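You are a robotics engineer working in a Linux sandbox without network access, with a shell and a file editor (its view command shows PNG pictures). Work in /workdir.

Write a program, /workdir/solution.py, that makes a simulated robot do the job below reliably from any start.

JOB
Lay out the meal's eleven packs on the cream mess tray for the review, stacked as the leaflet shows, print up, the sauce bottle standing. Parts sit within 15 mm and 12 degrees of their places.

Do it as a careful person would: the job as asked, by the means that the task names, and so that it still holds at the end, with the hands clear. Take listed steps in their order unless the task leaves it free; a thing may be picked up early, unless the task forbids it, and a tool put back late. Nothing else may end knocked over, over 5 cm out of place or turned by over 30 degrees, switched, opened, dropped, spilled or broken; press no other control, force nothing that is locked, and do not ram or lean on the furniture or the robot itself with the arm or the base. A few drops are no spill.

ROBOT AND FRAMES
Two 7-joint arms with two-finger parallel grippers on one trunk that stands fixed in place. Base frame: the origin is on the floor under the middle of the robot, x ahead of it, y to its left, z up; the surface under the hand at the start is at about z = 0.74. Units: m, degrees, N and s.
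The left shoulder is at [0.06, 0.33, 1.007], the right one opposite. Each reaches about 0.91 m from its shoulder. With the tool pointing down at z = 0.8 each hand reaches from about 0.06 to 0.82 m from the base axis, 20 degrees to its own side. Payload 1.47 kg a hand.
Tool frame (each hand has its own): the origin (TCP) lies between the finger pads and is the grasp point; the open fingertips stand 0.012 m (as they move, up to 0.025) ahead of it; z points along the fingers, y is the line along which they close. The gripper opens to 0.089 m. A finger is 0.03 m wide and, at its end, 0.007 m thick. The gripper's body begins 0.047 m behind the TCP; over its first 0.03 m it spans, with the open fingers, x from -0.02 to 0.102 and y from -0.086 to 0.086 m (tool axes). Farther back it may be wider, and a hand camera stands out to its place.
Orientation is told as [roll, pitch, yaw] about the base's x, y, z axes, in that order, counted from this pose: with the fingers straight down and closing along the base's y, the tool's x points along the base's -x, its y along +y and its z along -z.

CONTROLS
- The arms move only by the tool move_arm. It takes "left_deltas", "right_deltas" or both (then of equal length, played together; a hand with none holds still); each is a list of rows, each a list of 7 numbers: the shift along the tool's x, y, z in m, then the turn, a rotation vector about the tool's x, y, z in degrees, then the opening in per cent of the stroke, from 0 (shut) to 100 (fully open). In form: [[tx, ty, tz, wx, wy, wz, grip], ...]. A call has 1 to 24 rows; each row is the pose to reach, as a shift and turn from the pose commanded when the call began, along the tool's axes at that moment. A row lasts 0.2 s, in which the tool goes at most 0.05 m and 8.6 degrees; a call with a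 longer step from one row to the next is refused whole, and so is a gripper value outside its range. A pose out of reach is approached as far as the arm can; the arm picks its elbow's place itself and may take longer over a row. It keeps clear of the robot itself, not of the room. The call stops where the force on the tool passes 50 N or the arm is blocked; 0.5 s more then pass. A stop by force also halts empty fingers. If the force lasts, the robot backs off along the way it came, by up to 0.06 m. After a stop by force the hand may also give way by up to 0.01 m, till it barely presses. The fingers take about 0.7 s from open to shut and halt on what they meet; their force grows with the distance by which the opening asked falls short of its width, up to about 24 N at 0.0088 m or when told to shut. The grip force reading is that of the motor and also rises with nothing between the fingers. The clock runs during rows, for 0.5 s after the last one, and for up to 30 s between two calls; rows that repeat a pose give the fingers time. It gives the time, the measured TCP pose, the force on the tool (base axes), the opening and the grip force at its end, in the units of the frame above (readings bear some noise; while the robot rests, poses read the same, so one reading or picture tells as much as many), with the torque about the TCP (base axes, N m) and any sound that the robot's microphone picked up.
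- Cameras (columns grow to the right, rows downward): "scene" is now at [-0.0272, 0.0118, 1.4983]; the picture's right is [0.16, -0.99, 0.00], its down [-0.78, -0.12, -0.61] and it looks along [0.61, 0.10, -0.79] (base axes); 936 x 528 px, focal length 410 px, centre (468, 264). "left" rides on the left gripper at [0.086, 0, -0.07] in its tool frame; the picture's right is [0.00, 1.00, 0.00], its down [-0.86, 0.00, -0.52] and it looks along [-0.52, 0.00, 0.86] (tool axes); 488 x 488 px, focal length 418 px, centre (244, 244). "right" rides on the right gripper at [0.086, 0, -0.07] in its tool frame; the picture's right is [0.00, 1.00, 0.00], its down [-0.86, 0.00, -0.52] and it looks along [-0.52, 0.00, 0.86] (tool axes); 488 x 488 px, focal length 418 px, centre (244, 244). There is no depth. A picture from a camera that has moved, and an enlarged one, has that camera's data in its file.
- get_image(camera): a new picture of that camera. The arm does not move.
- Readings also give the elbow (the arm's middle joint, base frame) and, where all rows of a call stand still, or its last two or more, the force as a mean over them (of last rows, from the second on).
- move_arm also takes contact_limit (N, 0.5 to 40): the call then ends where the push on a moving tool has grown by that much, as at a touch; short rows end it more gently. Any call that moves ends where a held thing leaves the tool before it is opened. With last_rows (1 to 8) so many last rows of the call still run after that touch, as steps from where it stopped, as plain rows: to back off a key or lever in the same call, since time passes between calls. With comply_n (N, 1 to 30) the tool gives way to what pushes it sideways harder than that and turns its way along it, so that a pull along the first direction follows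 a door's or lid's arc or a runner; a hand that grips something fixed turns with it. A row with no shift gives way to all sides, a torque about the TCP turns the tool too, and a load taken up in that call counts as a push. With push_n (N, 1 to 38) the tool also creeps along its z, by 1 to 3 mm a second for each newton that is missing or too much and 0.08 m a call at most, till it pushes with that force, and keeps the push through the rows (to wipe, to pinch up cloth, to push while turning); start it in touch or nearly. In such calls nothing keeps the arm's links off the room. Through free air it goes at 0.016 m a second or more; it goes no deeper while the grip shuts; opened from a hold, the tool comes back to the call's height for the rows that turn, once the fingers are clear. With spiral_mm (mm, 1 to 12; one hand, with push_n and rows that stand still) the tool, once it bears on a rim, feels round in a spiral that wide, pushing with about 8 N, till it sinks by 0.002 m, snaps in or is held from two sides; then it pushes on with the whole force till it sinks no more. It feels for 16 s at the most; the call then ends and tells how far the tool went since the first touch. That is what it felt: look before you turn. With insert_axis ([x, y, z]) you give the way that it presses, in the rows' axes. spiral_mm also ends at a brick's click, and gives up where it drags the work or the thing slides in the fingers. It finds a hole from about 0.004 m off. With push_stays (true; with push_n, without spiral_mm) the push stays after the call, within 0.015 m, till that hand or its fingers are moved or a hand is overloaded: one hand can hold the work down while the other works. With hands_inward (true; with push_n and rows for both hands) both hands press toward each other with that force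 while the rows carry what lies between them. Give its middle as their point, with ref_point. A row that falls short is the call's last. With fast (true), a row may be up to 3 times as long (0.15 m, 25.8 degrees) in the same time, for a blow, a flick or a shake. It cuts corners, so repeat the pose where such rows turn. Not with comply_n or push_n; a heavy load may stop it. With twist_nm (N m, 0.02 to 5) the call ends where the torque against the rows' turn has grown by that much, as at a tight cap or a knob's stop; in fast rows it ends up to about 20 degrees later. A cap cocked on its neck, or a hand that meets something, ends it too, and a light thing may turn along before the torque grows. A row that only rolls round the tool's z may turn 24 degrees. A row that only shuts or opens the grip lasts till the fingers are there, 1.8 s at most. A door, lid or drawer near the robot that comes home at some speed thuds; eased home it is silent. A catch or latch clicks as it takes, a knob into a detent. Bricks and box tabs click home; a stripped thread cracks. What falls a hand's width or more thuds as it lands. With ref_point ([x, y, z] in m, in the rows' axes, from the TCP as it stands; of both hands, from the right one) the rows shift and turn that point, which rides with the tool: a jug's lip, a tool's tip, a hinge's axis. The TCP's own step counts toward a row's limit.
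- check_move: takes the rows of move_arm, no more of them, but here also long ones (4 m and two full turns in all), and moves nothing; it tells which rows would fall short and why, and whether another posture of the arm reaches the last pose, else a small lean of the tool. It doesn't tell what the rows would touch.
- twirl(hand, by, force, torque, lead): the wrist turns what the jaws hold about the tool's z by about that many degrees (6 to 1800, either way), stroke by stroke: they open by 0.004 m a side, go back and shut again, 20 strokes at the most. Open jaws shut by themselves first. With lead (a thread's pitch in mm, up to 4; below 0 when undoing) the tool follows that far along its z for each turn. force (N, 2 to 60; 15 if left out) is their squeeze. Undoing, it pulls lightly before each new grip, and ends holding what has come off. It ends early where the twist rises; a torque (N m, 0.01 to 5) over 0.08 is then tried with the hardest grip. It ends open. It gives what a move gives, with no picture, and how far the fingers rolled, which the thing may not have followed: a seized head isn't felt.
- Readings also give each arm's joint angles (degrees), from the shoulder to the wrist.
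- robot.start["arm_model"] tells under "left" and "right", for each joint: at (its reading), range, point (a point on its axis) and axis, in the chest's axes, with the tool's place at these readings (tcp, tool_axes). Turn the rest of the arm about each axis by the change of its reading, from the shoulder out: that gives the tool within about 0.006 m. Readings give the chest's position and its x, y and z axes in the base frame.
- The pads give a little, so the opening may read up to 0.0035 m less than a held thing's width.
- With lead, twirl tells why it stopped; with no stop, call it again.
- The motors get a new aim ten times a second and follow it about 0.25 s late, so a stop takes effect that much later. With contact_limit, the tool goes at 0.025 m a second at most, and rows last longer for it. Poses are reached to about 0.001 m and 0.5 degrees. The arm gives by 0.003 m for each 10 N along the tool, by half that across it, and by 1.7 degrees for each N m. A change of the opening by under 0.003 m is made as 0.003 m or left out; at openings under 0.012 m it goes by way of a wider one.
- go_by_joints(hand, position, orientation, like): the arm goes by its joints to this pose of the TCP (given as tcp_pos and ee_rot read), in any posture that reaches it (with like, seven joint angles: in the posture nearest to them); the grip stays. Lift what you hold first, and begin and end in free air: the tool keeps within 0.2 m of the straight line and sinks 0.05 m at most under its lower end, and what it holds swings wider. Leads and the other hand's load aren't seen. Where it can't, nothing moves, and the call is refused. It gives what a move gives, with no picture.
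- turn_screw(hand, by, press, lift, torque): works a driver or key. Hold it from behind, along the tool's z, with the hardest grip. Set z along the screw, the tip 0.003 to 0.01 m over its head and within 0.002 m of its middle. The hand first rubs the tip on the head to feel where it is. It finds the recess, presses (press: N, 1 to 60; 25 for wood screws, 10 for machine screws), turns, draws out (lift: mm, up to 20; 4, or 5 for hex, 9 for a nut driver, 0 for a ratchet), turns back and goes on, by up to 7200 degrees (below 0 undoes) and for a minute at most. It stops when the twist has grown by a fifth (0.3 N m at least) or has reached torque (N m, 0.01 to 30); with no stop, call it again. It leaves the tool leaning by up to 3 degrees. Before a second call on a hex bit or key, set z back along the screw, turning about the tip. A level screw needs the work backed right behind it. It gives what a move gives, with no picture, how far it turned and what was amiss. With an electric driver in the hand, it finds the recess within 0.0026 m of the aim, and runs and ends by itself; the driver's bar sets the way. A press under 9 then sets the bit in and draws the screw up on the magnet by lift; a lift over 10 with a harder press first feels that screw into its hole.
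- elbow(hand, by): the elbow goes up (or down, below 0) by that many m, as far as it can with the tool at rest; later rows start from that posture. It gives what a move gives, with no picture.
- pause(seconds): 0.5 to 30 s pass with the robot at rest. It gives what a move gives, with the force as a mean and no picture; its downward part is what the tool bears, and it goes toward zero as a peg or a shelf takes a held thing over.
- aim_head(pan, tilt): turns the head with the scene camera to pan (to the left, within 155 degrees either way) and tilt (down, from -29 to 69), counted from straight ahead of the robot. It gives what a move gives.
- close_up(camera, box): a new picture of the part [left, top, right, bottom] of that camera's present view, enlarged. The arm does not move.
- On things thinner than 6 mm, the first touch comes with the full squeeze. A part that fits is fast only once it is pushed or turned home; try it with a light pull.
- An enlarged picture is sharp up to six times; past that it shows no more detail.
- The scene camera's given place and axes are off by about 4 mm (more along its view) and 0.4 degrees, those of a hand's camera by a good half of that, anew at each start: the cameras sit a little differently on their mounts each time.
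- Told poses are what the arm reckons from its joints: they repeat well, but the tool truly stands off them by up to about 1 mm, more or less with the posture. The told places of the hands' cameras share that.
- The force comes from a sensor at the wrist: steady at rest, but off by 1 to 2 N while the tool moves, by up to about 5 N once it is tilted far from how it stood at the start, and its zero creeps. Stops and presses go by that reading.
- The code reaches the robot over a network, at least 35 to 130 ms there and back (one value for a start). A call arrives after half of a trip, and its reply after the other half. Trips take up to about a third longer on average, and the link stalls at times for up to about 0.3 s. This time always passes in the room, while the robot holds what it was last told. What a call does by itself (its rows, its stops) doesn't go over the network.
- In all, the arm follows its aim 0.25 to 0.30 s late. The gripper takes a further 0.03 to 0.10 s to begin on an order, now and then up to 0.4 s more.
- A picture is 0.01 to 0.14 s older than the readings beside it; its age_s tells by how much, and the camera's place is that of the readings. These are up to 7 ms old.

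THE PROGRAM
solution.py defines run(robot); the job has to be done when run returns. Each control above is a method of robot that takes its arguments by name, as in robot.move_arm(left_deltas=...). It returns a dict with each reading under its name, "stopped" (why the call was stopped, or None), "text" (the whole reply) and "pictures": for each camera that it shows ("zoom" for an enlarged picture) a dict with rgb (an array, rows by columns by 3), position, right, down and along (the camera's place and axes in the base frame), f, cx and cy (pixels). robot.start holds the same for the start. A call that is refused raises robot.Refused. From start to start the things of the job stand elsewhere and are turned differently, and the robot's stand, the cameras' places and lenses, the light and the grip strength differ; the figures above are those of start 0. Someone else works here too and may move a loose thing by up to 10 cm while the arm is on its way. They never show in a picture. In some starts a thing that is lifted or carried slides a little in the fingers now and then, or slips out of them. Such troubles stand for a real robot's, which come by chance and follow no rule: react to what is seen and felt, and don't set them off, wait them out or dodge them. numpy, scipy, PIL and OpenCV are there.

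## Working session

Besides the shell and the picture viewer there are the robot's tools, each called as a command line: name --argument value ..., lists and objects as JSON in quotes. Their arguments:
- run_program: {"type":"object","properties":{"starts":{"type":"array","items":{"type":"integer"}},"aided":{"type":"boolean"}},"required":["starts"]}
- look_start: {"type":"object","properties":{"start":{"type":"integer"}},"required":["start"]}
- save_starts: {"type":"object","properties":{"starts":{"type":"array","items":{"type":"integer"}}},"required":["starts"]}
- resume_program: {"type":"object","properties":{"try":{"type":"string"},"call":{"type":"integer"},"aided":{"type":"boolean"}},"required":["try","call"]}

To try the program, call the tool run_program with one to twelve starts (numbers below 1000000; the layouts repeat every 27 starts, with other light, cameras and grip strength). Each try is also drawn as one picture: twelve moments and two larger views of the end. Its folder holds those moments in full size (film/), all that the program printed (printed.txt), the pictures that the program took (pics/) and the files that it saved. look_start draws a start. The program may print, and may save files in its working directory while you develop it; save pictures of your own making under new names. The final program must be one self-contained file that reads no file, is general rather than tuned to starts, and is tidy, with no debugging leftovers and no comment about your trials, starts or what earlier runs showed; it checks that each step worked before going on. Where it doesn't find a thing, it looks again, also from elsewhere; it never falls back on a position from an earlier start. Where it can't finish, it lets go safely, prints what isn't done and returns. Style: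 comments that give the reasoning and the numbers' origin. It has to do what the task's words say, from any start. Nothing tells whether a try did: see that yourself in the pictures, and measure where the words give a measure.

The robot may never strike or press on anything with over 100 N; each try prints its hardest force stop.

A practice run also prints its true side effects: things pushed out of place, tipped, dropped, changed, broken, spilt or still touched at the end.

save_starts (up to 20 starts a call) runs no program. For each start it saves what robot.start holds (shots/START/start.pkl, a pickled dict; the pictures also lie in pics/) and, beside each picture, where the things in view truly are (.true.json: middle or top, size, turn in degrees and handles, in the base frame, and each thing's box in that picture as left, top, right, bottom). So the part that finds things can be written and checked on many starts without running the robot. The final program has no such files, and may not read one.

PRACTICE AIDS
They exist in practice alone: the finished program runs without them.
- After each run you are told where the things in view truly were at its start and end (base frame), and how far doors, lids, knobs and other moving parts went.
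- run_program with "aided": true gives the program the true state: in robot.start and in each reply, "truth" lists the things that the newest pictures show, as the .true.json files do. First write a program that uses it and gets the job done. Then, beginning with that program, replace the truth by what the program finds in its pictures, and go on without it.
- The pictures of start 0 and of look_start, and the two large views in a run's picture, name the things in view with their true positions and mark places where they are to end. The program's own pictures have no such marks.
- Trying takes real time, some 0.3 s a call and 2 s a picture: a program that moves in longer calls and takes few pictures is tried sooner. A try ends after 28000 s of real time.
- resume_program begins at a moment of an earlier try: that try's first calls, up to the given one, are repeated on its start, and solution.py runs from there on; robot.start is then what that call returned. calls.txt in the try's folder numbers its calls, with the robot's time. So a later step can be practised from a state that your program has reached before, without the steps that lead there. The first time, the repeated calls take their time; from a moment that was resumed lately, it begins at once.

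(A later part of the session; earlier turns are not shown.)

run_program --starts '[141,1,5,8,9,28,29]' --aided true

```text
start 141: the program ran to its end; ended at 613 s after 342 calls; force stops 0; side effects: none; picture: runs/025_start141/film.png
truly, at the start (base frame, m): mess tray middle [0.665, 0.042, 0.749], turned -84.0 degrees; stew carton middle [0.602, -0.356, 0.809], turned -83.0 degrees; heater sleeve middle [0.596, -0.31, 0.806], turned -83.0 degrees; raisin pouch middle [0.641, -0.209, 0.802], turned -83.0 degrees; cake pouch middle [0.526, -0.225, 0.802], turned -83.0 degrees; sundries pack middle [0.59, -0.263, 0.798], turned -83.0 degrees; cracker pouch middle [0.714, 0.38, 0.791], turned -107.0 degrees; jam pouch middle [0.535, 0.44, 0.748], turned 49.0 degrees; mint roll middle [0.862, 0.337, 0.749], turned 44.0 degrees; orange drink sachet middle [0.7, 0.335, 0.787], turned -107.0 degrees; match box middle [0.849, 0.474, 0.748], turned 32.0 degrees; mini sauce bottle middle [0.671, 0.52, 0.772], turned 68.0 degrees; pouch rack middle [0.593, -0.286, 0.764], turned -82.0 degrees
truly, at the end (base frame, m): mess tray middle [0.665, 0.042, 0.749], turned -84.0 degrees; stew carton middle [0.671, -0.064, 0.753], turned 96.0 degrees; heater sleeve middle [0.678, -0.067, 0.768], turned 98.0 degrees; raisin pouch middle [0.796, -0.17, 0.757], turned -84.0 degrees; cake pouch middle [0.632, -0.07, 0.779], turned 96.0 degrees; sundries pack middle [0.59, -0.263, 0.798], turned 81.0 degrees; cracker pouch middle [0.664, 0.063, 0.751], turned -84.0 degrees; jam pouch middle [0.535, 0.44, 0.748], turned 49.0 degrees; mint roll middle [0.862, 0.337, 0.749], turned 44.0 degrees; orange drink sachet middle [0.604, 0.165, 0.747], turned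 -84.0 degrees; match box middle [0.849, 0.474, 0.748], turned 32.0 degrees; mini sauce bottle middle [0.671, 0.52, 0.772], turned 68.0 degrees
cracker: x
sachet: x
stew: x
heater: x
cake: x
raisins: x
raisins: it slipped out of the fingers
raisins: the grip missed
Not done: raisins, sundries, matches, mints, jam, bottle.
cra DROP-rise ! (-308 87/90) cra sac DROP-lift ! (-159 114/90) sac ste DROP-lift ! mis-ste28/90 (277 -79/2) id90~90/3 ste ste:sli ste:sli hea DROP-rise ! (236 -108/90) hea cak DROP-low ! (-13 -6/1) cak:sli rai DROP-high ! mis-rai14/14 (107 -2/15) id0~15/12 rai:set mis-rai15/1 ! rai:set mis-rai15/0 ! mis-rai12/11 (123 43/14) id0~13/11 rai:set ! mis-rai16/9 (111 50/9) id0~14/11 mis-rai14/13 (113 52/13) id0~14/11 mis-rai14/14 (113 52/14) id0~14/11

start 1: the program ran to its end; ended at 640 s after 373 calls; force stops 0; side effects: none; picture: runs/025_start1/film.png
truly, at the start (base frame, m): mess tray middle [0.486, -0.044, 0.749], turned 162.0 degrees; stew carton middle [0.644, -0.408, 0.809], turned -84.0 degrees; heater sleeve middle [0.639, -0.361, 0.806], turned -84.0 degrees; raisin pouch middle [0.686, -0.261, 0.802], turned -84.0 degrees; cake pouch middle [0.57, -0.274, 0.802], turned -84.0 degrees; sundries pack middle [0.634, -0.314, 0.798], turned -84.0 degrees; cracker pouch middle [0.637, 0.283, 0.791], turned -109.0 degrees; jam pouch middle [0.639, 0.42, 0.748], turned -85.0 degrees; mint roll middle [0.411, 0.219, 0.749], turned -25.0 degrees; orange drink sachet middle [0.621, 0.238, 0.787], turned -109.0 degrees; match box middle [0.778, 0.466, 0.748], turned 52.0 degrees; mini sauce bottle middle [0.793, 0.253, 0.772], turned 106.0 degrees; pouch rack middle [0.636, -0.338, 0.764], turned -83.0 degrees; pouch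 rack middle [0.629, 0.26, 0.764], turned -109.0 degrees
truly, at the end (base frame, m): mess tray middle [0.486, -0.044, 0.749], turned 162.0 degrees; stew carton middle [0.385, -0.011, 0.753], turned 162.0 degrees; heater sleeve middle [0.389, -0.014, 0.768], turned -18.0 degrees; raisin pouch middle [0.373, -0.053, 0.779], turned 162.0 degrees; cake pouch middle [0.403, 0.032, 0.779], turned 162.0 degrees; sundries pack middle [0.386, -0.011, 0.792], turned 163.0 degrees; cracker pouch middle [0.513, -0.05, 0.751], turned -17.0 degrees; jam pouch middle [0.639, 0.42, 0.748], turned -85.0 degrees; mint roll middle [0.411, 0.219, 0.749], turned -25.0 degrees; orange drink sachet middle [0.62, -0.038, 0.747], turned -18.0 degrees; match box middle [0.778, 0.466, 0.748], turned 52.0 degrees; mini sauce bottle middle [0.793, 0.253, 0.772], turned 106.0 degrees
cracker: x
sachet: x
stew: x
heater: x
cake: x
raisins: x
sundries: x
Not done: matches, mints, jam, bottle.
cra DROP-lift ! (-22 -355/90) cra sac DROP-lift ! (80 -260/90) sac ste DROP-lift ! mis-ste36/90 (-398 281/74) id90~90/2 ste ste:sli hea DROP-low ! (-20 0/1) hea:sli cak DROP-lift ! (-258 237/90) cak (10 -5/1) cak:sli rai DROP-lift ! (-358 99/90) rai (8 2/1) rai:sli sun DROP-lift ! (-325 212/90) sun (10 2/0) sun:sli

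start 5: the program ran to its end; ended at 515 s after 292 calls; force stops 0; side effects: none; picture: runs/025_start5/film.png
truly, at the start (base frame, m): mess tray middle [0.616, 0.008, 0.749], turned -176.0 degrees; stew carton middle [0.693, -0.393, 0.809], turned -75.0 degrees; heater sleeve middle [0.68, -0.348, 0.806], turned -75.0 degrees; raisin pouch middle [0.711, -0.242, 0.802], turned -75.0 degrees; cake pouch middle [0.599, -0.273, 0.802], turned -75.0 degrees; sundries pack middle [0.668, -0.303, 0.798], turned -75.0 degrees; cracker pouch middle [0.725, 0.266, 0.791], turned -88.0 degrees; jam pouch middle [0.747, 0.358, 0.748], turned -29.0 degrees; mint roll middle [0.556, 0.321, 0.749], turned 114.0 degrees; orange drink sachet middle [0.727, 0.219, 0.787], turned -88.0 degrees; match box middle [0.893, 0.379, 0.748], turned -13.0 degrees; mini sauce bottle middle [0.857, 0.444, 0.772], turned -25.0 degrees
truly, at the end (base frame, m): mess tray middle [0.616, 0.009, 0.749], turned -176.0 degrees; stew carton middle [0.477, -0.004, 0.763], turned -176.0 degrees; heater sleeve middle [0.68, -0.348, 0.806], turned 64.0 degrees; raisin pouch middle [0.711, -0.242, 0.802], turned 55.0 degrees; cake pouch middle [0.599, -0.273, 0.802], turned 55.0 degrees; sundries pack middle [0.668, -0.303, 0.798], turned 55.0 degrees; cracker pouch middle [0.616, -0.004, 0.76], turned 2.0 degrees; jam pouch middle [0.747, 0.358, 0.748], turned -29.0 degrees; mint roll middle [0.556, 0.321, 0.749], turned 114.0 degrees; orange drink sachet middle [0.732, 0.064, 0.747], turned 4.0 degrees; match box middle [0.893, 0.379, 0.748], turned -13.0 degrees; mini sauce bottle middle [0.857, 0.444, 0.772], turned -25.0 degrees
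cracker: x
sachet: x
stew: x
stew: stopped in row 4 (right hand): the force on the tool changed by as much as was asked; the commanded pose now lies on the row's line, as far along as the tool got
stew: stopped in row 5 (left hand): the force on the tool changed by as much as was asked; the commanded pose now lies on the row's line, as far along as the tool got
stew: the fingers met something
Not done: cracker, stew, heater, cake, raisins, sundries, matches, mints, jam, bottle.
cra DROP-high ! lost-cracker lost-cracker lost-cracker sac DROP-rise ! (-5 -154/90) sac ste DROP-high ! (53 3/0) id0~11/6 ste:sli mis-ste18/1 (46 1/2) id0~10/11 ste:sli mis-ste14/4 ! (25 2/0) id90~10/113 ste:set mis-ste110/90 ! ste:set mis-ste105/90 ! (22 1/2) id90~10/113 ste:set mis-ste106/90 ! ste:set mis-ste90/90 ! ste:set mis-ste92/90 ! mis-ste18/0 (12 2/0) id90~10/110 ste:set mis-ste105/90 !

start 8: the program ran to its end; ended at 659 s after 375 calls; force stops 0; side effects: none; picture: runs/025_start8/film.png
truly, at the start (base frame, m): mess tray middle [0.607, -0.05, 0.749], turned -1.0 degrees; stew carton middle [0.612, -0.384, 0.809], turned -76.0 degrees; heater sleeve middle [0.6, -0.339, 0.806], turned -76.0 degrees; raisin pouch middle [0.634, -0.233, 0.802], turned -76.0 degrees; cake pouch middle [0.521, -0.262, 0.802], turned -76.0 degrees; sundries pack middle [0.589, -0.293, 0.798], turned -76.0 degrees; cracker pouch middle [0.702, 0.228, 0.791], turned -62.0 degrees; jam pouch middle [0.478, 0.228, 0.748], turned -102.0 degrees; mint roll middle [0.886, 0.148, 0.749], turned -132.0 degrees; orange drink sachet middle [0.725, 0.187, 0.787], turned -62.0 degrees; match box middle [0.663, 0.348, 0.748], turned 144.0 degrees; mini sauce bottle middle [0.775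, 0.394, 0.772], turned -147.0 degrees; pouch rack middle [0.595, -0.316, 0.764], turned -76.0 degrees; pouch rack middle [0.713, 0.208, 0.764], turned -62.0 degrees
truly, at the end (base frame, m): mess tray middle [0.608, -0.05, 0.749], turned -1.0 degrees; stew carton middle [0.712, -0.059, 0.753], turned 179.0 degrees; heater sleeve middle [0.715, -0.051, 0.768], turned 179.0 degrees; raisin pouch middle [0.714, -0.004, 0.779], turned 180.0 degrees; cake pouch middle [0.71, -0.098, 0.779], turned -180.0 degrees; sundries pack middle [0.714, -0.05, 0.792], turned 179.0 degrees; cracker pouch middle [0.591, -0.052, 0.751], turned -1.0 degrees; jam pouch middle [0.478, 0.228, 0.748], turned -102.0 degrees; mint roll middle [0.886, 0.148, 0.749], turned -132.0 degrees; orange drink sachet middle [0.487, -0.098, 0.747], turned -1.0 degrees; match box middle [0.663, 0.348, 0.748], turned 144.0 degrees; mini sauce bottle middle [0.775, 0.394, 0.772], turned -147.0 degrees
cracker: x
sachet: x
stew: x
stew: it isn't where it was
stew: the grip missed
stew: it isn't where it was
stew: the grip missed
heater: x
cake: x
raisins: x
sundries: x
Not done: matches, mints, jam, bottle.
mis-sma14/1 mis-mat14/1 mis-min16/1 mis-bot16/0 cra DROP-low ! sac DROP-lift ! (246 286/90) sac ste DROP-lift ! mis-ste33/90 (-68 -327/81) id90~90/6 ste (5 -7/1) id90~0/100 ste:set mis-ste100/90 ! (5 -6/0) id90~0/117 ste:set mis-ste115/90 ! ste:set mis-ste109/90 ! (3 -6/1) id90~0/117 ste:set mis-ste117/90 ! ste:set mis-ste117/90 ! (4 -7/1) id90~0/119 ste:set mis-ste112/90 ! ste:set mis-ste109/90 ! (4 -6/0) hea DROP-high ! (-20 3/4) hea:sli cak DROP-lift ! (-187 -165/90) cak rai DROP-low ! (-10 2/1) rai:sli sun DROP-low ! (-23 2/1) sun:sli

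start 9: the program ran to its end; ended at 725 s after 420 calls; force stops 0; side effects: none; picture: runs/025_start9/film.png
truly, at the start (base frame, m): mess tray middle [0.618, 0.035, 0.749], turned -90.0 degrees; stew carton middle [0.632, -0.37, 0.809], turned -63.0 degrees; heater sleeve middle [0.61, -0.328, 0.806], turned -63.0 degrees; raisin pouch middle [0.618, -0.218, 0.802], turned -63.0 degrees; cake pouch middle [0.515, -0.271, 0.802], turned -63.0 degrees; sundries pack middle [0.589, -0.286, 0.798], turned -63.0 degrees; cracker pouch middle [0.495, 0.347, 0.791], turned -85.0 degrees; jam pouch middle [0.614, 0.447, 0.748], turned 7.0 degrees; mint roll middle [0.41, 0.2, 0.749], turned 85.0 degrees; orange drink sachet middle [0.499, 0.3, 0.787], turned -85.0 degrees; match box middle [0.722, 0.429, 0.748], turned -40.0 degrees; mini sauce bottle middle [0.67, 0.315, 0.772], turned 94.0 degrees; pouch rack middle [0.497, 0.323, 0.764], turned -85.0 degrees; pouch rack middle [0.599, -0.307, 0.764], turned -63.0 degrees
truly, at the end (base frame, m): mess tray middle [0.618, 0.035, 0.749], turned -90.0 degrees; stew carton middle [0.613, -0.067, 0.753], turned 90.0 degrees; heater sleeve middle [0.616, -0.07, 0.768], turned -89.0 degrees; raisin pouch middle [0.665, -0.073, 0.779], turned -90.0 degrees; cake pouch middle [0.569, -0.071, 0.779], turned 91.0 degrees; sundries pack middle [0.624, -0.148, 0.782], turned -90.0 degrees; cracker pouch middle [0.619, 0.059, 0.751], turned -89.0 degrees; jam pouch middle [0.614, 0.447, 0.748], turned 7.0 degrees; mint roll middle [0.41, 0.2, 0.749], turned 85.0 degrees; orange drink sachet middle [0.575, 0.154, 0.747], turned 90.0 degrees; match box middle [0.722, 0.429, 0.748], turned -40.0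 degrees; mini sauce bottle middle [0.67, 0.315, 0.772], turned 94.0 degrees; pouch rack middle [0.497, 0.323, 0.764], turned -85.0 degrees
cracker: x
sachet: x
stew: x
heater: x
cake: x
raisins: x
sundries: x
sundries: it isn't where it was
sundries: it isn't where it was
sundries: it isn't where it was
sundries: it isn't where it was
sundries: it isn't where it was
sundries: it isn't where it was
Not done: sundries, matches, mints, jam, bottle.
cra DROP-rise ! (-290 -124/90) cra sac DROP-low ! ste DROP-lift ! mis-ste99/90 (329 88/28) id90~90/4 ste hea DROP-lift ! mis-hea38/175 (253 28/21) id90~90/4 hea (-9 1/0) hea:sli cak DROP-lift ! mis-cak39/93 (221 -23/52) id90~90/1 cak (-13 1/1) cak:sli rai DROP-lift ! (147 -45/90) rai (13 2/0) rai:sli sun DROP-high ! lost-sundries id0~60/24 sun:sli mis-sun24/4 ! lost-sundries id0~60/22 sun:sli mis-sun22/0 ! lost-sundries id0~60/24 sun:sli mis-sun24/3 ! lost-sundries id0~60/24 sun:sli mis-sun15/25 ! sun:sli mis-sun15/25 ! lost-sundries id0~60/21 sun:sli mis-sun21/31 ! lost-sundries id0~60/25 sun:sli mis-sun12/25 ! sun:sli mis-sun12/25 ! lost-sundries id0~60/24

start 28: the program ran to its end; ended at 528 s after 310 calls; force stops 0; side effects: none; picture: runs/025_start28/film.png
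truly, at the start (base frame, m): mess tray middle [0.486, -0.044, 0.749], turned 162.0 degrees; stew carton middle [0.644, -0.408, 0.809], turned -84.0 degrees; heater sleeve middle [0.639, -0.361, 0.806], turned -84.0 degrees; raisin pouch middle [0.686, -0.261, 0.802], turned -84.0 degrees; cake pouch middle [0.57, -0.274, 0.802], turned -84.0 degrees; sundries pack middle [0.634, -0.314, 0.798], turned -84.0 degrees; cracker pouch middle [0.637, 0.283, 0.791], turned -109.0 degrees; jam pouch middle [0.639, 0.42, 0.748], turned -85.0 degrees; mint roll middle [0.411, 0.219, 0.749], turned -25.0 degrees; orange drink sachet middle [0.621, 0.238, 0.787], turned -109.0 degrees; match box middle [0.778, 0.466, 0.748], turned 52.0 degrees; mini sauce bottle middle [0.793, 0.253, 0.772], turned 106.0 degrees; pouch rack middle [0.629, 0.26, 0.764], turned -109.0 degrees
truly, at the end (base frame, m): mess tray middle [0.487, -0.044, 0.749], turned 162.0 degrees; stew carton middle [0.388, -0.009, 0.753], turned 162.0 degrees; heater sleeve middle [0.387, -0.012, 0.768], turned -17.0 degrees; raisin pouch middle [0.376, -0.057, 0.779], turned 163.0 degrees; cake pouch middle [0.399, 0.033, 0.779], turned 162.0 degrees; sundries pack middle [0.516, -0.054, 0.765], turned 162.0 degrees; cracker pouch middle [0.514, -0.052, 0.751], turned -18.0 degrees; jam pouch middle [0.639, 0.42, 0.748], turned -85.0 degrees; mint roll middle [0.411, 0.219, 0.749], turned -25.0 degrees; orange drink sachet middle [0.618, -0.038, 0.747], turned -18.0 degrees; match box middle [0.778, 0.466, 0.748], turned 52.0 degrees; mini sauce bottle middle [0.793, 0.253, 0.772], turned 106.0 degrees
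cracker: x
sachet: x
stew: x
heater: x
cake: x
raisins: x
sundries: x
Not done: sundries, matches, mints, jam, bottle.
cra DROP-rise ! (-30 -356/90) cra (-7 -1/0) sac DROP-lift ! (78 -263/90) sac ste DROP-lift ! (-368 297/90) ste hea DROP-low ! (-22 0/2) hea:sli cak DROP-lift ! (-259 236/90) cak (8 -7/1) cak:sli rai DROP-rise ! (-362 97/90) rai (-7 -3/0) sun DROP-high ! mis-sun4/180 (-139 1/1) id180~180/2 (-139 1/180) id180~180/2 (-139 0/180) id180~180/3

start 29: the program ran to its end; ended at 550 s after 319 calls; force stops 0; side effects: none; picture: runs/025_start29/film.png
truly, at the start (base frame, m): mess tray middle [0.474, -0.006, 0.749], turned -167.0 degrees; stew carton middle [0.567, -0.436, 0.809], turned -123.0 degrees; heater sleeve middle [0.593, -0.396, 0.806], turned -123.0 degrees; raisin pouch middle [0.692, -0.348, 0.802], turned -123.0 degrees; cake pouch middle [0.594, -0.286, 0.802], turned -123.0 degrees; sundries pack middle [0.618, -0.357, 0.798], turned -123.0 degrees; cracker pouch middle [0.624, 0.237, 0.791], turned -90.0 degrees; jam pouch middle [0.785, 0.27, 0.748], turned 152.0 degrees; mint roll middle [0.6, 0.333, 0.749], turned -69.0 degrees; orange drink sachet middle [0.624, 0.19, 0.787], turned -90.0 degrees; match box middle [0.389, 0.201, 0.748], turned 162.0 degrees; mini sauce bottle middle [0.908, 0.353, 0.772], turned 101.0 degrees; pouch rack middle [0.624, 0.213, 0.764], turned -90.0 degrees; pouch rack middle [0.605, -0.376, 0.764], turned -123.0 degrees
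truly, at the end (base frame, m): mess tray middle [0.474, -0.006, 0.749], turned -167.0 degrees; stew carton middle [0.399, -0.024, 0.763], turned 13.0 degrees; heater sleeve middle [0.593, -0.396, 0.806], turned 73.0 degrees; raisin pouch middle [0.692, -0.348, 0.802], turned 80.0 degrees; cake pouch middle [0.594, -0.286, 0.802], turned 80.0 degrees; sundries pack middle [0.618, -0.357, 0.798], turned 79.0 degrees; cracker pouch middle [0.496, -0.003, 0.751], turned 13.0 degrees; jam pouch middle [0.785, 0.27, 0.748], turned 152.0 degrees; mint roll middle [0.6, 0.333, 0.749], turned -69.0 degrees; orange drink sachet middle [0.585, 0.062, 0.747], turned 13.0 degrees; match box middle [0.389, 0.201, 0.748], turned 162.0 degrees; mini sauce bottle middle [0.908, 0.353, 0.772], turned 101.0 degrees; pouch rack middle [0.605, -0.376, 0.764], turned -123.0 degrees
cracker: x
sachet: x
stew: x
Not done: stew, heater, cake, raisins, sundries, matches, mints, jam, bottle.
cra DROP-rise ! (-182 -204/90) cra sac DROP-lift ! (-68 -112/90) sac ste DROP-low ! lost-stew id0~9/11 ste:sli mis-ste13/1 lost-stew id0~9/11 ste:sli mis-ste12/1 lost-stew id0~9/11 ste:sli mis-ste13/1 lost-stew id0~9/11 ste:sli mis-ste14/2 lost-stew id0~9/11 ste:sli mis-ste13/1 lost-stew id0~9/11 ste:sli lost-stew id0~9/11 ste:sli mis-ste12/1 lost-stew id0~9/11 ste:sli mis-ste13/1 lost-stew id0~9/11
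```

```bash
cd /workdir/dev; ls; cat build.sh; wc -l src/*.py; cat src/a_head.py
```

```text
base.py
build.sh
common.py
exp1.py
exp1lib.py
exp2.py
exp3.py
exp4.py
exp5.py
harness.py
hook_drop.py
hook_slip.py
ik.py
leaflets.json
lint.py
plot.py
src
src_v1
src_v2
src_v3
src_v4
t_bot.py
t_bot2.py
t_close.py
t_col.py
t_dbg.py
t_dry.py
t_err.py
t_fall.py
t_first.py
t_fit.py
t_flip.py
t_ident.py
t_ik.py
t_ink.py
t_ink2.py
t_judge.py
t_leaf.py
t_margin.py
t_mover.py
t_plan.py
t_plot4.py
t_racklook.py
t_ref.py
t_replay.py
t_scenefit.py
t_see.py
t_spot.py
t_stew.py
t_tint.py
t_tint2.py
t_tint3.py
t_tint4.py
t_tintplot.py
t_tray.py
t_why.py
t_why2.py
truthlib.py
v
#!/bin/bash
# build.sh final | dev [hookfile]
cd /workdir; cat dev/src/*.py > solution.py
if [ "$1" != final ]; then
  cat dev/truthlib.py dev/harness.py >> solution.py
  python3 -c "import sys;print('HOOK =',repr(open(sys.argv[1]).read() if len(sys.argv)>1 else ''))" $2 >> solution.py
  python3 dev/lint.py
else python3 dev/lint.py v; fi
wc -l solution.py
  150 src/a_head.py
  240 src/b_arm.py
  117 src/c_world.py
  498 src/d_eyes.py
  204 src/e_plan.py
  314 src/f_job.py
 1523 total
"""Lay out the eleven packs of menu 9 on the mess tray, as its leaflet shows."""
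import contextlib
import itertools
from collections import namedtuple

import cv2
import numpy as np
from scipy.spatial.transform import Rotation

# ---------------------------------------------------------------------------------------------
# The job. Lengths are in m, angles in degrees, poses are 4 x 4 matrices.
# ---------------------------------------------------------------------------------------------

TABLE = 0.74
TRAY_SIZE = (0.380, 0.230)
TRAY_FLOOR, TRAY_RIM = TABLE + 0.003, TABLE + 0.018
# The four wells at the rim's height as (x from, x to, y from, y to). The tray's x runs toward the
# big well, its y toward the bottle's side; all is scaled off the leaflet's view "from above".
WELLS = ((0.035, 0.176, -0.105, 0.105), (-0.072, 0.027, -0.105, 0.105),
         (-0.173, -0.080, -0.104, 0.012), (-0.173, -0.080, 0.020, 0.104))

# size: along the tray's x and y and upward, as the pack is to lie; place: its middle in the tray's
# frame; on: what carries it. The order is that of the leaflet's steps 2 to 7.
Pack = namedtuple("Pack", "size place on")
PACKS = {
    "cracker": Pack((0.082, 0.172, 0.016), (-0.0224, 0.0), ()),
    "sachet": Pack((0.074, 0.098, 0.008), (-0.1263, -0.046), ()),
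    "stew": Pack((0.118, 0.186, 0.021), (0.1057, 0.0), ()),
    "heater": Pack((0.112, 0.180, 0.008), (0.1057, 0.0), ("stew",)),
    "cake": Pack((0.104, 0.084, 0.014), (0.1057, -0.047), ("heater",)),
    "raisins": Pack((0.104, 0.084, 0.014), (0.1057, 0.047), ("heater",)),
    "sundries": Pack((0.096, 0.124, 0.012), (0.1057, 0.0), ("cake", "raisins")),
    "matches": Pack((0.053, 0.036, 0.016), (-0.1263, -0.046), ("sachet",)),
    "mints": Pack((0.070, 0.018, 0.018), (-0.0224, -0.049), ("cracker",)),
    "jam": Pack((0.050, 0.088, 0.016), (-0.0224, 0.0275), ("cracker",)),
    "bottle": Pack((0.023, 0.023, 0.065), (-0.1263, 0.062), ()),
}

# A rack's x runs across its slots, the way that the packs' print faces. Its slots are 47 mm apart;
# each pack is given with its slot's x and its own place along the slot.
Rack = namedtuple("Rack", "size slots")
RACKS = {
    "small rack": Rack((0.091, 0.190), {"cracker": (-0.0235, 0.0), "sachet": (0.0235, 0.0)}),
    "big rack": Rack((0.185, 0.225), {"stew": (-0.0705, 0.0), "heater": (-0.0235, 0.0),
                                      "sundries": (0.0235, 0.0), "cake": (0.0705, 0.058),
                                      "raisins": (0.0705, -0.058)}),
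}
RACK_FLOOR, RACK_TOP = TABLE + 0.010, TABLE + 0.048

STROKE = 0.089
X, Y, Z = np.eye(3)
TOOL_DOWN = np.diag([-1.0, 1.0, -1.0])


class Setback(Exception):
    """A step didn't go as planned; the pack is looked for again and the step planned anew."""


# ---------------------------------------------------------------------------------------------
# Geometry
# ---------------------------------------------------------------------------------------------

def unit(v):
    return v / np.maximum(np.linalg.norm(v, axis=-1, keepdims=True), 1e-12)


def pose(p=(0, 0, 0), R=None):
    T = np.eye(4)
    T[:3, 3] = p
    if R is not None:
        T[:3, :3] = R
    return T


def turn(axis, angle):
    """The pose that turns about an axis through the origin."""
    return pose(R=Rotation.from_rotvec(np.radians(angle) * np.asarray(axis, float)).as_matrix())


def level(x, y, z, yaw):
    return pose((x, y, z)) @ turn(Z, yaw)


def moved(T, shift):
    return pose(shift) @ T


def inv(T):
    return np.linalg.inv(T)


def carry(T, points):
    return np.asarray(points) @ T[:3, :3].T + T[:3, 3]


def yaw_of(T):
    return np.degrees(np.arctan2(T[1, 0], T[0, 0]))


def twist_of(T):
    """The turn about z that is left of a pose's rotation once its lean is taken out."""
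    return np.degrees(np.arctan2(T[1, 0] - T[0, 1], T[0, 0] + T[1, 1]))


def face_up(T):
    """The turn, in a box's own frame, that puts its z through the face that is uppermost."""
    faces = [np.eye(4), turn(X, 90), turn(X, -90), turn(Y, 90), turn(Y, -90), turn(X, 180)]
    return max(faces, key=lambda face: (T @ face)[2, 2])


def wrap(angle, period=360):
    return (angle + period / 2) % period - period / 2


def apart(A, B):
    """Distance and angle between two poses."""
    cos = (np.trace(A[:3, :3].T @ B[:3, :3]) - 1) / 2
    return np.linalg.norm(A[:3, 3] - B[:3, 3]), np.degrees(np.arccos(np.clip(cos, -1, 1)))


def between(A, B, step=0.02, step_angle=3.5):
    """Evenly spaced poses from A (left out) to B."""
    distance, angle = apart(A, B)
    n = int(max(1, np.ceil(distance / step - 1e-6), np.ceil(angle / step_angle - 1e-6)))
    s = np.arange(1, n + 1)[:, None] / n
    poses = np.tile(np.eye(4), (n, 1, 1))
    poses[:, :3, 3] = A[:3, 3] + s * (B[:3, 3] - A[:3, 3])
    poses[:, :3, :3] = A[:3, :3] @ Rotation.from_rotvec(
        s * Rotation.from_matrix(A[:3, :3].T @ B[:3, :3]).as_rotvec()).as_matrix()
    return list(poses)


def through(keys, **steps):
    return [T for A, B in zip(keys, keys[1:]) for T in between(A, B, **steps)]


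def corners(size):
    return np.array(list(itertools.product(*[(-s / 2, s / 2) for s in size])))


def distances(points, boxes):
    """Distance of each point from the nearest of the boxes (pose, size); below 0 inside one."""
    nearest = np.full(points.shape[:-1], np.inf)
    for T, size in boxes:
        out = np.abs((points - T[:3, 3]) @ T[:3, :3]) - np.asarray(size) / 2
        nearest = np.minimum(nearest, np.linalg.norm(np.maximum(out, 0), axis=-1)
                             + np.minimum(out.max(-1), 0))
    return nearest
```

```bash
cd /workdir/dev; cat src/f_job.py
```

```text
# ---------------------------------------------------------------------------------------------
# Doing the job
# ---------------------------------------------------------------------------------------------

# A pack is left alone within GOOD of its place. One that has been seen so, or that four tries
# haven't got there, may be FAIR. The job's own limits are 15 mm and 12 degrees.
GOOD = (0.007, 5.0)
FAIR = (0.011, 9.0)
TRIES = 9


class Moved(Setback):
    """The hand's own camera has found the pack somewhat elsewhere, which calls for a new plan."""


class Job:
    def __init__(self, robot):
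        self.robot, self.world = robot, World()
        self.arms = [Arm(robot, "left"), Arm(robot, "right")]
        self.eyes = Eyes(robot, self.world)
        self.replanned = False  # whether the last move was given up for a new plan
        self.taken = None  # while a pack is held: the hand's pose where it was gripped
        self.tries, self.accepted, self.failed = dict.fromkeys(PACKS, 0), set(), []
        # The packs that get a look from above after each move: those that fell, and the bottle,
        # which looks the same to the scene camera standing or toppled away from it.
        self.doubtful = {"bottle"}

    def stand_back(self):
        """Take both hands out of the scene camera's view and out of each other's way."""
        for arm in self.arms:
            home = pose((0.32, 0.56 * arm.sign, 1.04)) @ turn(Z, 180 + 20 * arm.sign) @ pose(R=TOOL_DOWN)
            for rise in (0, 0.05, 0.05):
                if apart(arm.aim, home)[0] > 0.01:
                    try:
                        if rise:
                            arm.go([moved(arm.aim, Z * rise)], contact_limit=10)
                        arm.travel([home], self.world.boxes(open_wells=True))
                    except Setback as setback:
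                        print(f"{arm.side} hand: {setback}")

    def from_above(self, arm, point, distance=0.42, tilts=(0, 12, 24, 36)):
        """A hand's view of a point, or None if the arm can't get there; the hand then stands back.
        From 0.42 m it takes in the whole tray. Tilted outward, the camera reaches farther points."""
        out, view = point - arm.shoulder, None
        for tilt in tilts:
            camera = level(*point, np.degrees(np.arctan2(out[1], out[0]))) @ turn(Y, -tilt)
            T = camera @ pose(Z * distance, np.array([-Y, -X, -Z]).T) @ inv(HAND_CAMERA)
            if view is None and arm.strain(T) < 0.8:
                with contextlib.suppress(Setback):
                    arm.travel([T], self.world.boxes())
                    view = self.eyes.hand_view(arm)
        self.stand_back()
        return view

    def inspect(self, name):
        """See from close by how a pack rests."""
        point = self.world.at[name][:3, 3]
        for arm in sorted(self.arms, key=lambda arm: np.linalg.norm(arm.shoulder - point)):
            arm.set_opening(STROKE)
            view = self.from_above(arm, point, 0.28, (24, 36, 12))
            if view:
                return self.eyes.identify(view, name)

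    def search(self, names):
        """Look for what the enlarged view doesn't show: in the whole view, then with the hands."""
        def lacking():
            return any(name not in self.world.at for name in names)

        if lacking():
            self.eyes.find_missing(self.eyes.view("scene"))
        likely = [self.world.lost[name][:2] for name in names if name in self.world.lost]
        for x, y in [*likely, *itertools.product((0.72, 0.48), (0.42, 0.12, -0.12, -0.42))]:
            if lacking():
                view = self.from_above(self.arms[int(y < 0)], np.array([x, y, TABLE]))
                if view:
                    self.eyes.find_missing(view)

    def calibrate(self):
        """Measure the tray with both hands. That also gives their cameras the table's tint."""
        trays = []
        for arm in self.arms:
            view = self.from_above(arm, self.world.at["tray"][:3, 3])
            T, outline = view.tray(self.world.at["tray"]) if view else (None, 0)
            if outline > 0.6 and apart(T, self.world.at["tray"])[0] < 0.03:
                trays.append(T)
        if trays:
            self.eyes.calibrate(trays)

    def rehearse(self, name, plan, carried):
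        """Whether the arm's joints allow a plan, with free ways to the pack and on to its goal."""
        world, arm, grip = self.world, plan.arm, plan.grip
        fetch = arm.postures(plan.fetch)
        if fetch is None or arm.postures(plan.put) is None:
            return False
        load = np.r_[hand_balls(grip.width), load_balls(PACKS[name].size, grip.tool)]
        if arm.route(arm.aim, arm.joints, plan.fetch, hand_balls(grip.opening), world.boxes()) is None:
            return False
        return not carried or bool(arm.route(plan.fetch[-1], fetch[-1], plan.put, load, world.boxes(without=(name,))))

    def reach_for(self, name, plan):
        """Bring the open fingers to just over their grip, which is given, after a last look."""
        world, arm, planned = self.world, plan.arm, self.world.at[name]
        arm.set_opening(plan.grip.opening)
        arm.travel(plan.fetch, world.boxes())
        if not self.eyes.look_closely(arm, name):
            world.lose(name)
            raise Setback("it isn't where it was")
        distance, angle = apart(planned, world.at[name])
        # A pack that leans on something seems to lie elsewhere from every side; one new plan will do.
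        if distance > 0.04 or (not self.replanned and (distance > 0.014 or angle > 8)):
            raise Moved("it has been moved")
        arm.go(way_in(world.at[name] @ plan.grip.tool)[:2], step=0.02, contact_limit=4)
        return world.at[name] @ plan.grip.tool

    def take(self, name, plan):
        """Grip a pack, and check that the fingers shut to its width."""
        arm, grip = plan.arm, plan.grip
        tool = self.reach_for(name, plan)
        if arm.feel(tool, 3.0) and apart(arm.pose, tool)[0] > 0.003:
            raise Setback("the fingers met something")
        if not self.world.standing(name) and self.eyes.is_gone(arm, name):
            raise Setback("it is no longer between the fingers")
        arm.set_opening(0.0)
        self.taken = arm.aim
        if not 0.004 < arm.width < grip.width + 0.004:
            raise Setback("the grip missed")

    def fetch(self, name, plan):
        """Take a pack and bring it to over its goal, which is given: it may have moved with the tray."""
        world, arm, tray = self.world, plan.arm, self.world.at["tray"]
        self.take(name, plan)
        width = arm.width
        arm.go([moved(arm.aim, plan.fetch[3][:3, 3] - plan.fetch[2][:3, 3])], step=0.012)
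        if arm.width > width - 0.003:
            arm.travel(plan.put, world.boxes(without=(name,)), load_balls(PACKS[name].size, plan.grip.tool))
        if arm.width <= width - 0.003:
            raise Setback("it slipped out of the fingers")
        if apart(plan.goal, world.goal(name))[0] > 0.02:
            return plan.goal
        self.eyes.watch_tray()
        return world.at["tray"] @ inv(tray) @ plan.goal

    def come_over(self, name, arm, tool, goal):
        """Bring the held pack the last bit of the way; a longer way needs a path of its own."""
        if apart(arm.aim, goal)[0] > 0.05:
            arm.travel([goal], self.world.boxes(without=(name,)), load_balls(PACKS[name].size, tool))
        else:
            arm.go([goal], step=0.015)

    def lay(self, name, plan):
        """Take a pack from its rack and lay it flat."""
        world, arm = self.world, plan.arm
        goal, tool = self.fetch(name, plan), plan.grip.tool
        way = lowering(name, goal, tool, world.boxes(without=(name,)))
        if way is None:
            raise Setback("no room to lay it down")
        self.come_over(name, arm, tool, moved(way.touch, Z * 0.02))
        arm.feel(moved(way.touch, -Z * 0.010))
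        arm.set_opening(way.opening)
        world.at[name], self.taken = goal, None
        arm.go(way.down + way.out, step=0.02)

    def set_down(self, name, plan):
        """Take a pack by its sides and set it on its goal."""
        arm = plan.arm
        goal, tool = self.fetch(name, plan), plan.grip.tool
        self.come_over(name, arm, tool, moved(goal @ tool, Z * 0.015))
        arm.feel(moved(goal @ tool, -Z * 0.006), 1.5, step=0.003)
        arm.set_opening(letting_go(plan.grip))
        self.world.at[name], self.taken = pose((*goal[:2, 3], self.world.rest_level(name, goal)), goal[:3, :3]), None
        arm.go(way_in(arm.aim)[1::-1], step=0.015)

    def back_off(self, name, plan):
        """After a setback: put a pack that is still held back where it was, and get clear."""
        arm, taken, self.taken = plan.arm, self.taken, None
        if taken is not None and arm.width > 0.004:
            try:
                above = moved(taken, plan.fetch[3][:3, 3] - plan.fetch[2][:3, 3])
                if apart(arm.aim, taken)[0] > apart(above, taken)[0] + 0.003:
                    arm.travel([above], self.world.boxes(without=(name,)), load_balls(PACKS[name].size, plan.grip.tool))
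                arm.feel(taken)
            except Setback:
                arm.feel(moved(arm.aim, Z * (TABLE + 0.02 - arm.aim[2, 3])))
            arm.set_opening(plan.grip.opening)
        if taken is not None:
            self.world.lose(name, arm.aim[:3, 3])
            self.doubtful.add(name)
        if arm.gaps([arm.aim], hand_balls(arm.width), self.world.boxes())[0] < 0.02 or taken is not None:
            arm.play(through([arm.aim] + way_in(arm.aim)[1::-1]))

    def slide(self, name, plan):
        """Press the fingertips on a pack and slide it home. They hold it better than what it lies
        on does (friction near 1 against 0.33), and that in turn lies firmer on its own support."""
        world, arm = self.world, plan.arm
        motion = plan.goal @ inv(world.at[name])  # as the scene camera, which sees the tray too, has it
        tool = self.reach_for(name, plan)
        if not arm.feel(moved(tool, -Z * 0.008), 3.0, step=0.002):
            raise Setback("the fingertips found nothing")
        goal = motion @ tool
        goal[2, 3] = arm.aim[2, 3]
        arm.play(between(arm.aim, goal, step=0.003, step_angle=2), push_n=4)
        world.at[name] = plan.goal
        arm.go(way_in(arm.aim)[1::-1], step=0.015)

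    def from_rack(self, name):
        """Moves for a standing pack as (action, plans), the most direct first."""
        world, boxes, goals = self.world, self.world.boxes(without=(name,)), turned_goals(self.world, name)
        pinches = taking(self.arms, world.at[name], edge_grips(name), boxes, OUT_OF_SLOT)
        yield self.lay, laying(pinches, name, goals, boxes)
        if min(PACKS[name].size[:2]) < STROKE - 0.004:
            yield self.lay, laying(pinches, name, free_spots(world, name), boxes)

    def from_loose(self, name):
        """Moves for a pack that is out of the racks as (action, plans), the most direct first."""
        world, at = self.world, self.world.at[name]
        boxes, goals = world.boxes(without=(name,), open_wells=True), turned_goals(world, name)
        print_up, width = at[2, 2] > 0.7, min(PACKS[name].size[:2])
        # Big packs are slid, though never uphill; those too wide for the fingers even from afar.
        if (print_up and width > 0.07 and at[2, 3] > goals[0][2, 3] - 0.006
                and world.error(name)[0] < (0.05 if width < STROKE else 0.1)):
            goal = min(goals, key=lambda goal: apart(goal, at)[1])
            yield self.slide, setting(taking(self.arms, at, top_grips(name), boxes, 0.03), [goal], boxes)
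        # Where the fingers have no room beside its place, the pack is let go from the rim's height.
        grips = taking(self.arms, at, side_grips(name, at), boxes, 0.03)
        for rise in (0, 0.014):
            yield self.set_down, setting(grips[:40] if print_up and rise else grips, goals, boxes, rise)
        # Leaning first one way and then the other, the hand turns a pack by a good quarter turn.
        # One that lies print down is stood on edge, if it can be 20 degrees past it, and falls on.
        for tilt, rise in itertools.product(() if print_up else (0,) if at[2, 2] > -0.7 else (70, 90), (0, 0.014)):
            rests = [turn(axis, tilt) for axis in ((X, -X, Y, -Y) if tilt else (X,))]
            yield self.set_down, setting(grips, free_spots(world, name, rests), boxes, rise)
        # Failing all that, it is set down as it lies, turned, where there is room for the hand.
        spots = [spot for spot in free_spots(world, name, [inv(face_up(at))]) if apart(spot, at)[1] > 20]
        for graze in (0, 0.007):
            boxes = world.boxes(without=(name,), open_wells=True, graze=graze)
            yield self.set_down, setting(taking(self.arms, at, side_grips(name, at, 30), boxes, 0.03), spots, boxes)

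    def next_move(self, name):
        """The best move that the arms can make. One like those that have failed is the last resort."""
        world, last_resort = self.world, None
        for action, plans in self.from_rack(name) if world.standing(name) else self.from_loose(name):
            for plan in itertools.islice(plans, 16):
                failed = any(arm is plan.arm and np.less(apart(grip, plan.fetch[2]), (0.015, 14)).all()
                             for arm, grip in self.failed)
                if not (failed and last_resort) and self.rehearse(name, plan, action != self.slide):
                    if not failed:
                        return action, plan
                    last_resort = action, plan
        return last_resort

    def in_place(self, name, limits):
        return name in self.world.at and np.less_equal(self.world.error(name), limits).all()

    def next_pack(self):
        """The first pack in the leaflet's order that needs work and can have it: what it is to lie
        on is there, and nothing lies on it yet."""
        for name, pack in PACKS.items():
            if self.in_place(name, FAIR if name in self.accepted or self.tries[name] >= 4 else GOOD):
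                self.accepted.add(name)
            elif (self.tries[name] < TRIES and all(self.in_place(below, (0.02, 15)) for below in pack.on)
                  and not any(name in PACKS[above].on and self.in_place(above, (0.03, 90)) for above in PACKS)):
                return name
        return None

    def attempt(self, name, action, plan):
        """Make a move, whatever comes of it, and stand back."""
        moved_away = False
        try:
            action(name, plan)
        except Moved:
            moved_away = True
        except (Setback, self.robot.Refused) as setback:
            print(f"{name}: {setback}")
            self.failed.append((plan.arm, plan.fetch[2]))
            self.back_off(name, plan)
        self.replanned = moved_away
        self.stand_back()

    def work_on(self, name):
        """Make one move with a pack and see what came of it."""
        self.tries[name] += 1
        self.accepted.discard(name)
        move = name in self.world.at and self.next_move(name)
        if move:
            self.attempt(name, *move)
            if self.replanned:
                return
        else:
            # A closer look may show it to lie otherwise than it seemed to; many more won't.
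            self.tries[name] += TRIES // 3
            self.doubtful.add(name)
        self.eyes.survey(name)
        self.search([name])
        if name in self.doubtful and name in self.world.at and not self.world.standing(name):
            self.inspect(name)

    def run(self):
        self.stand_back()
        self.eyes.begin()
        self.eyes.survey()
        self.search(["tray"])
        if "tray" not in self.world.at:
            print("Not done: the tray wasn't found, so no pack is laid out.")
            return
        self.calibrate()
        self.search(THINGS)
        for name in iter(self.next_pack, None):
            self.work_on(name)
        undone = [name for name in PACKS if not self.in_place(name, (0.015, 12))]
        print(f"Not done: {', '.join(undone)}." if undone else "All eleven packs are seen in their places.")


def run(robot):
    Job(robot).run()
```

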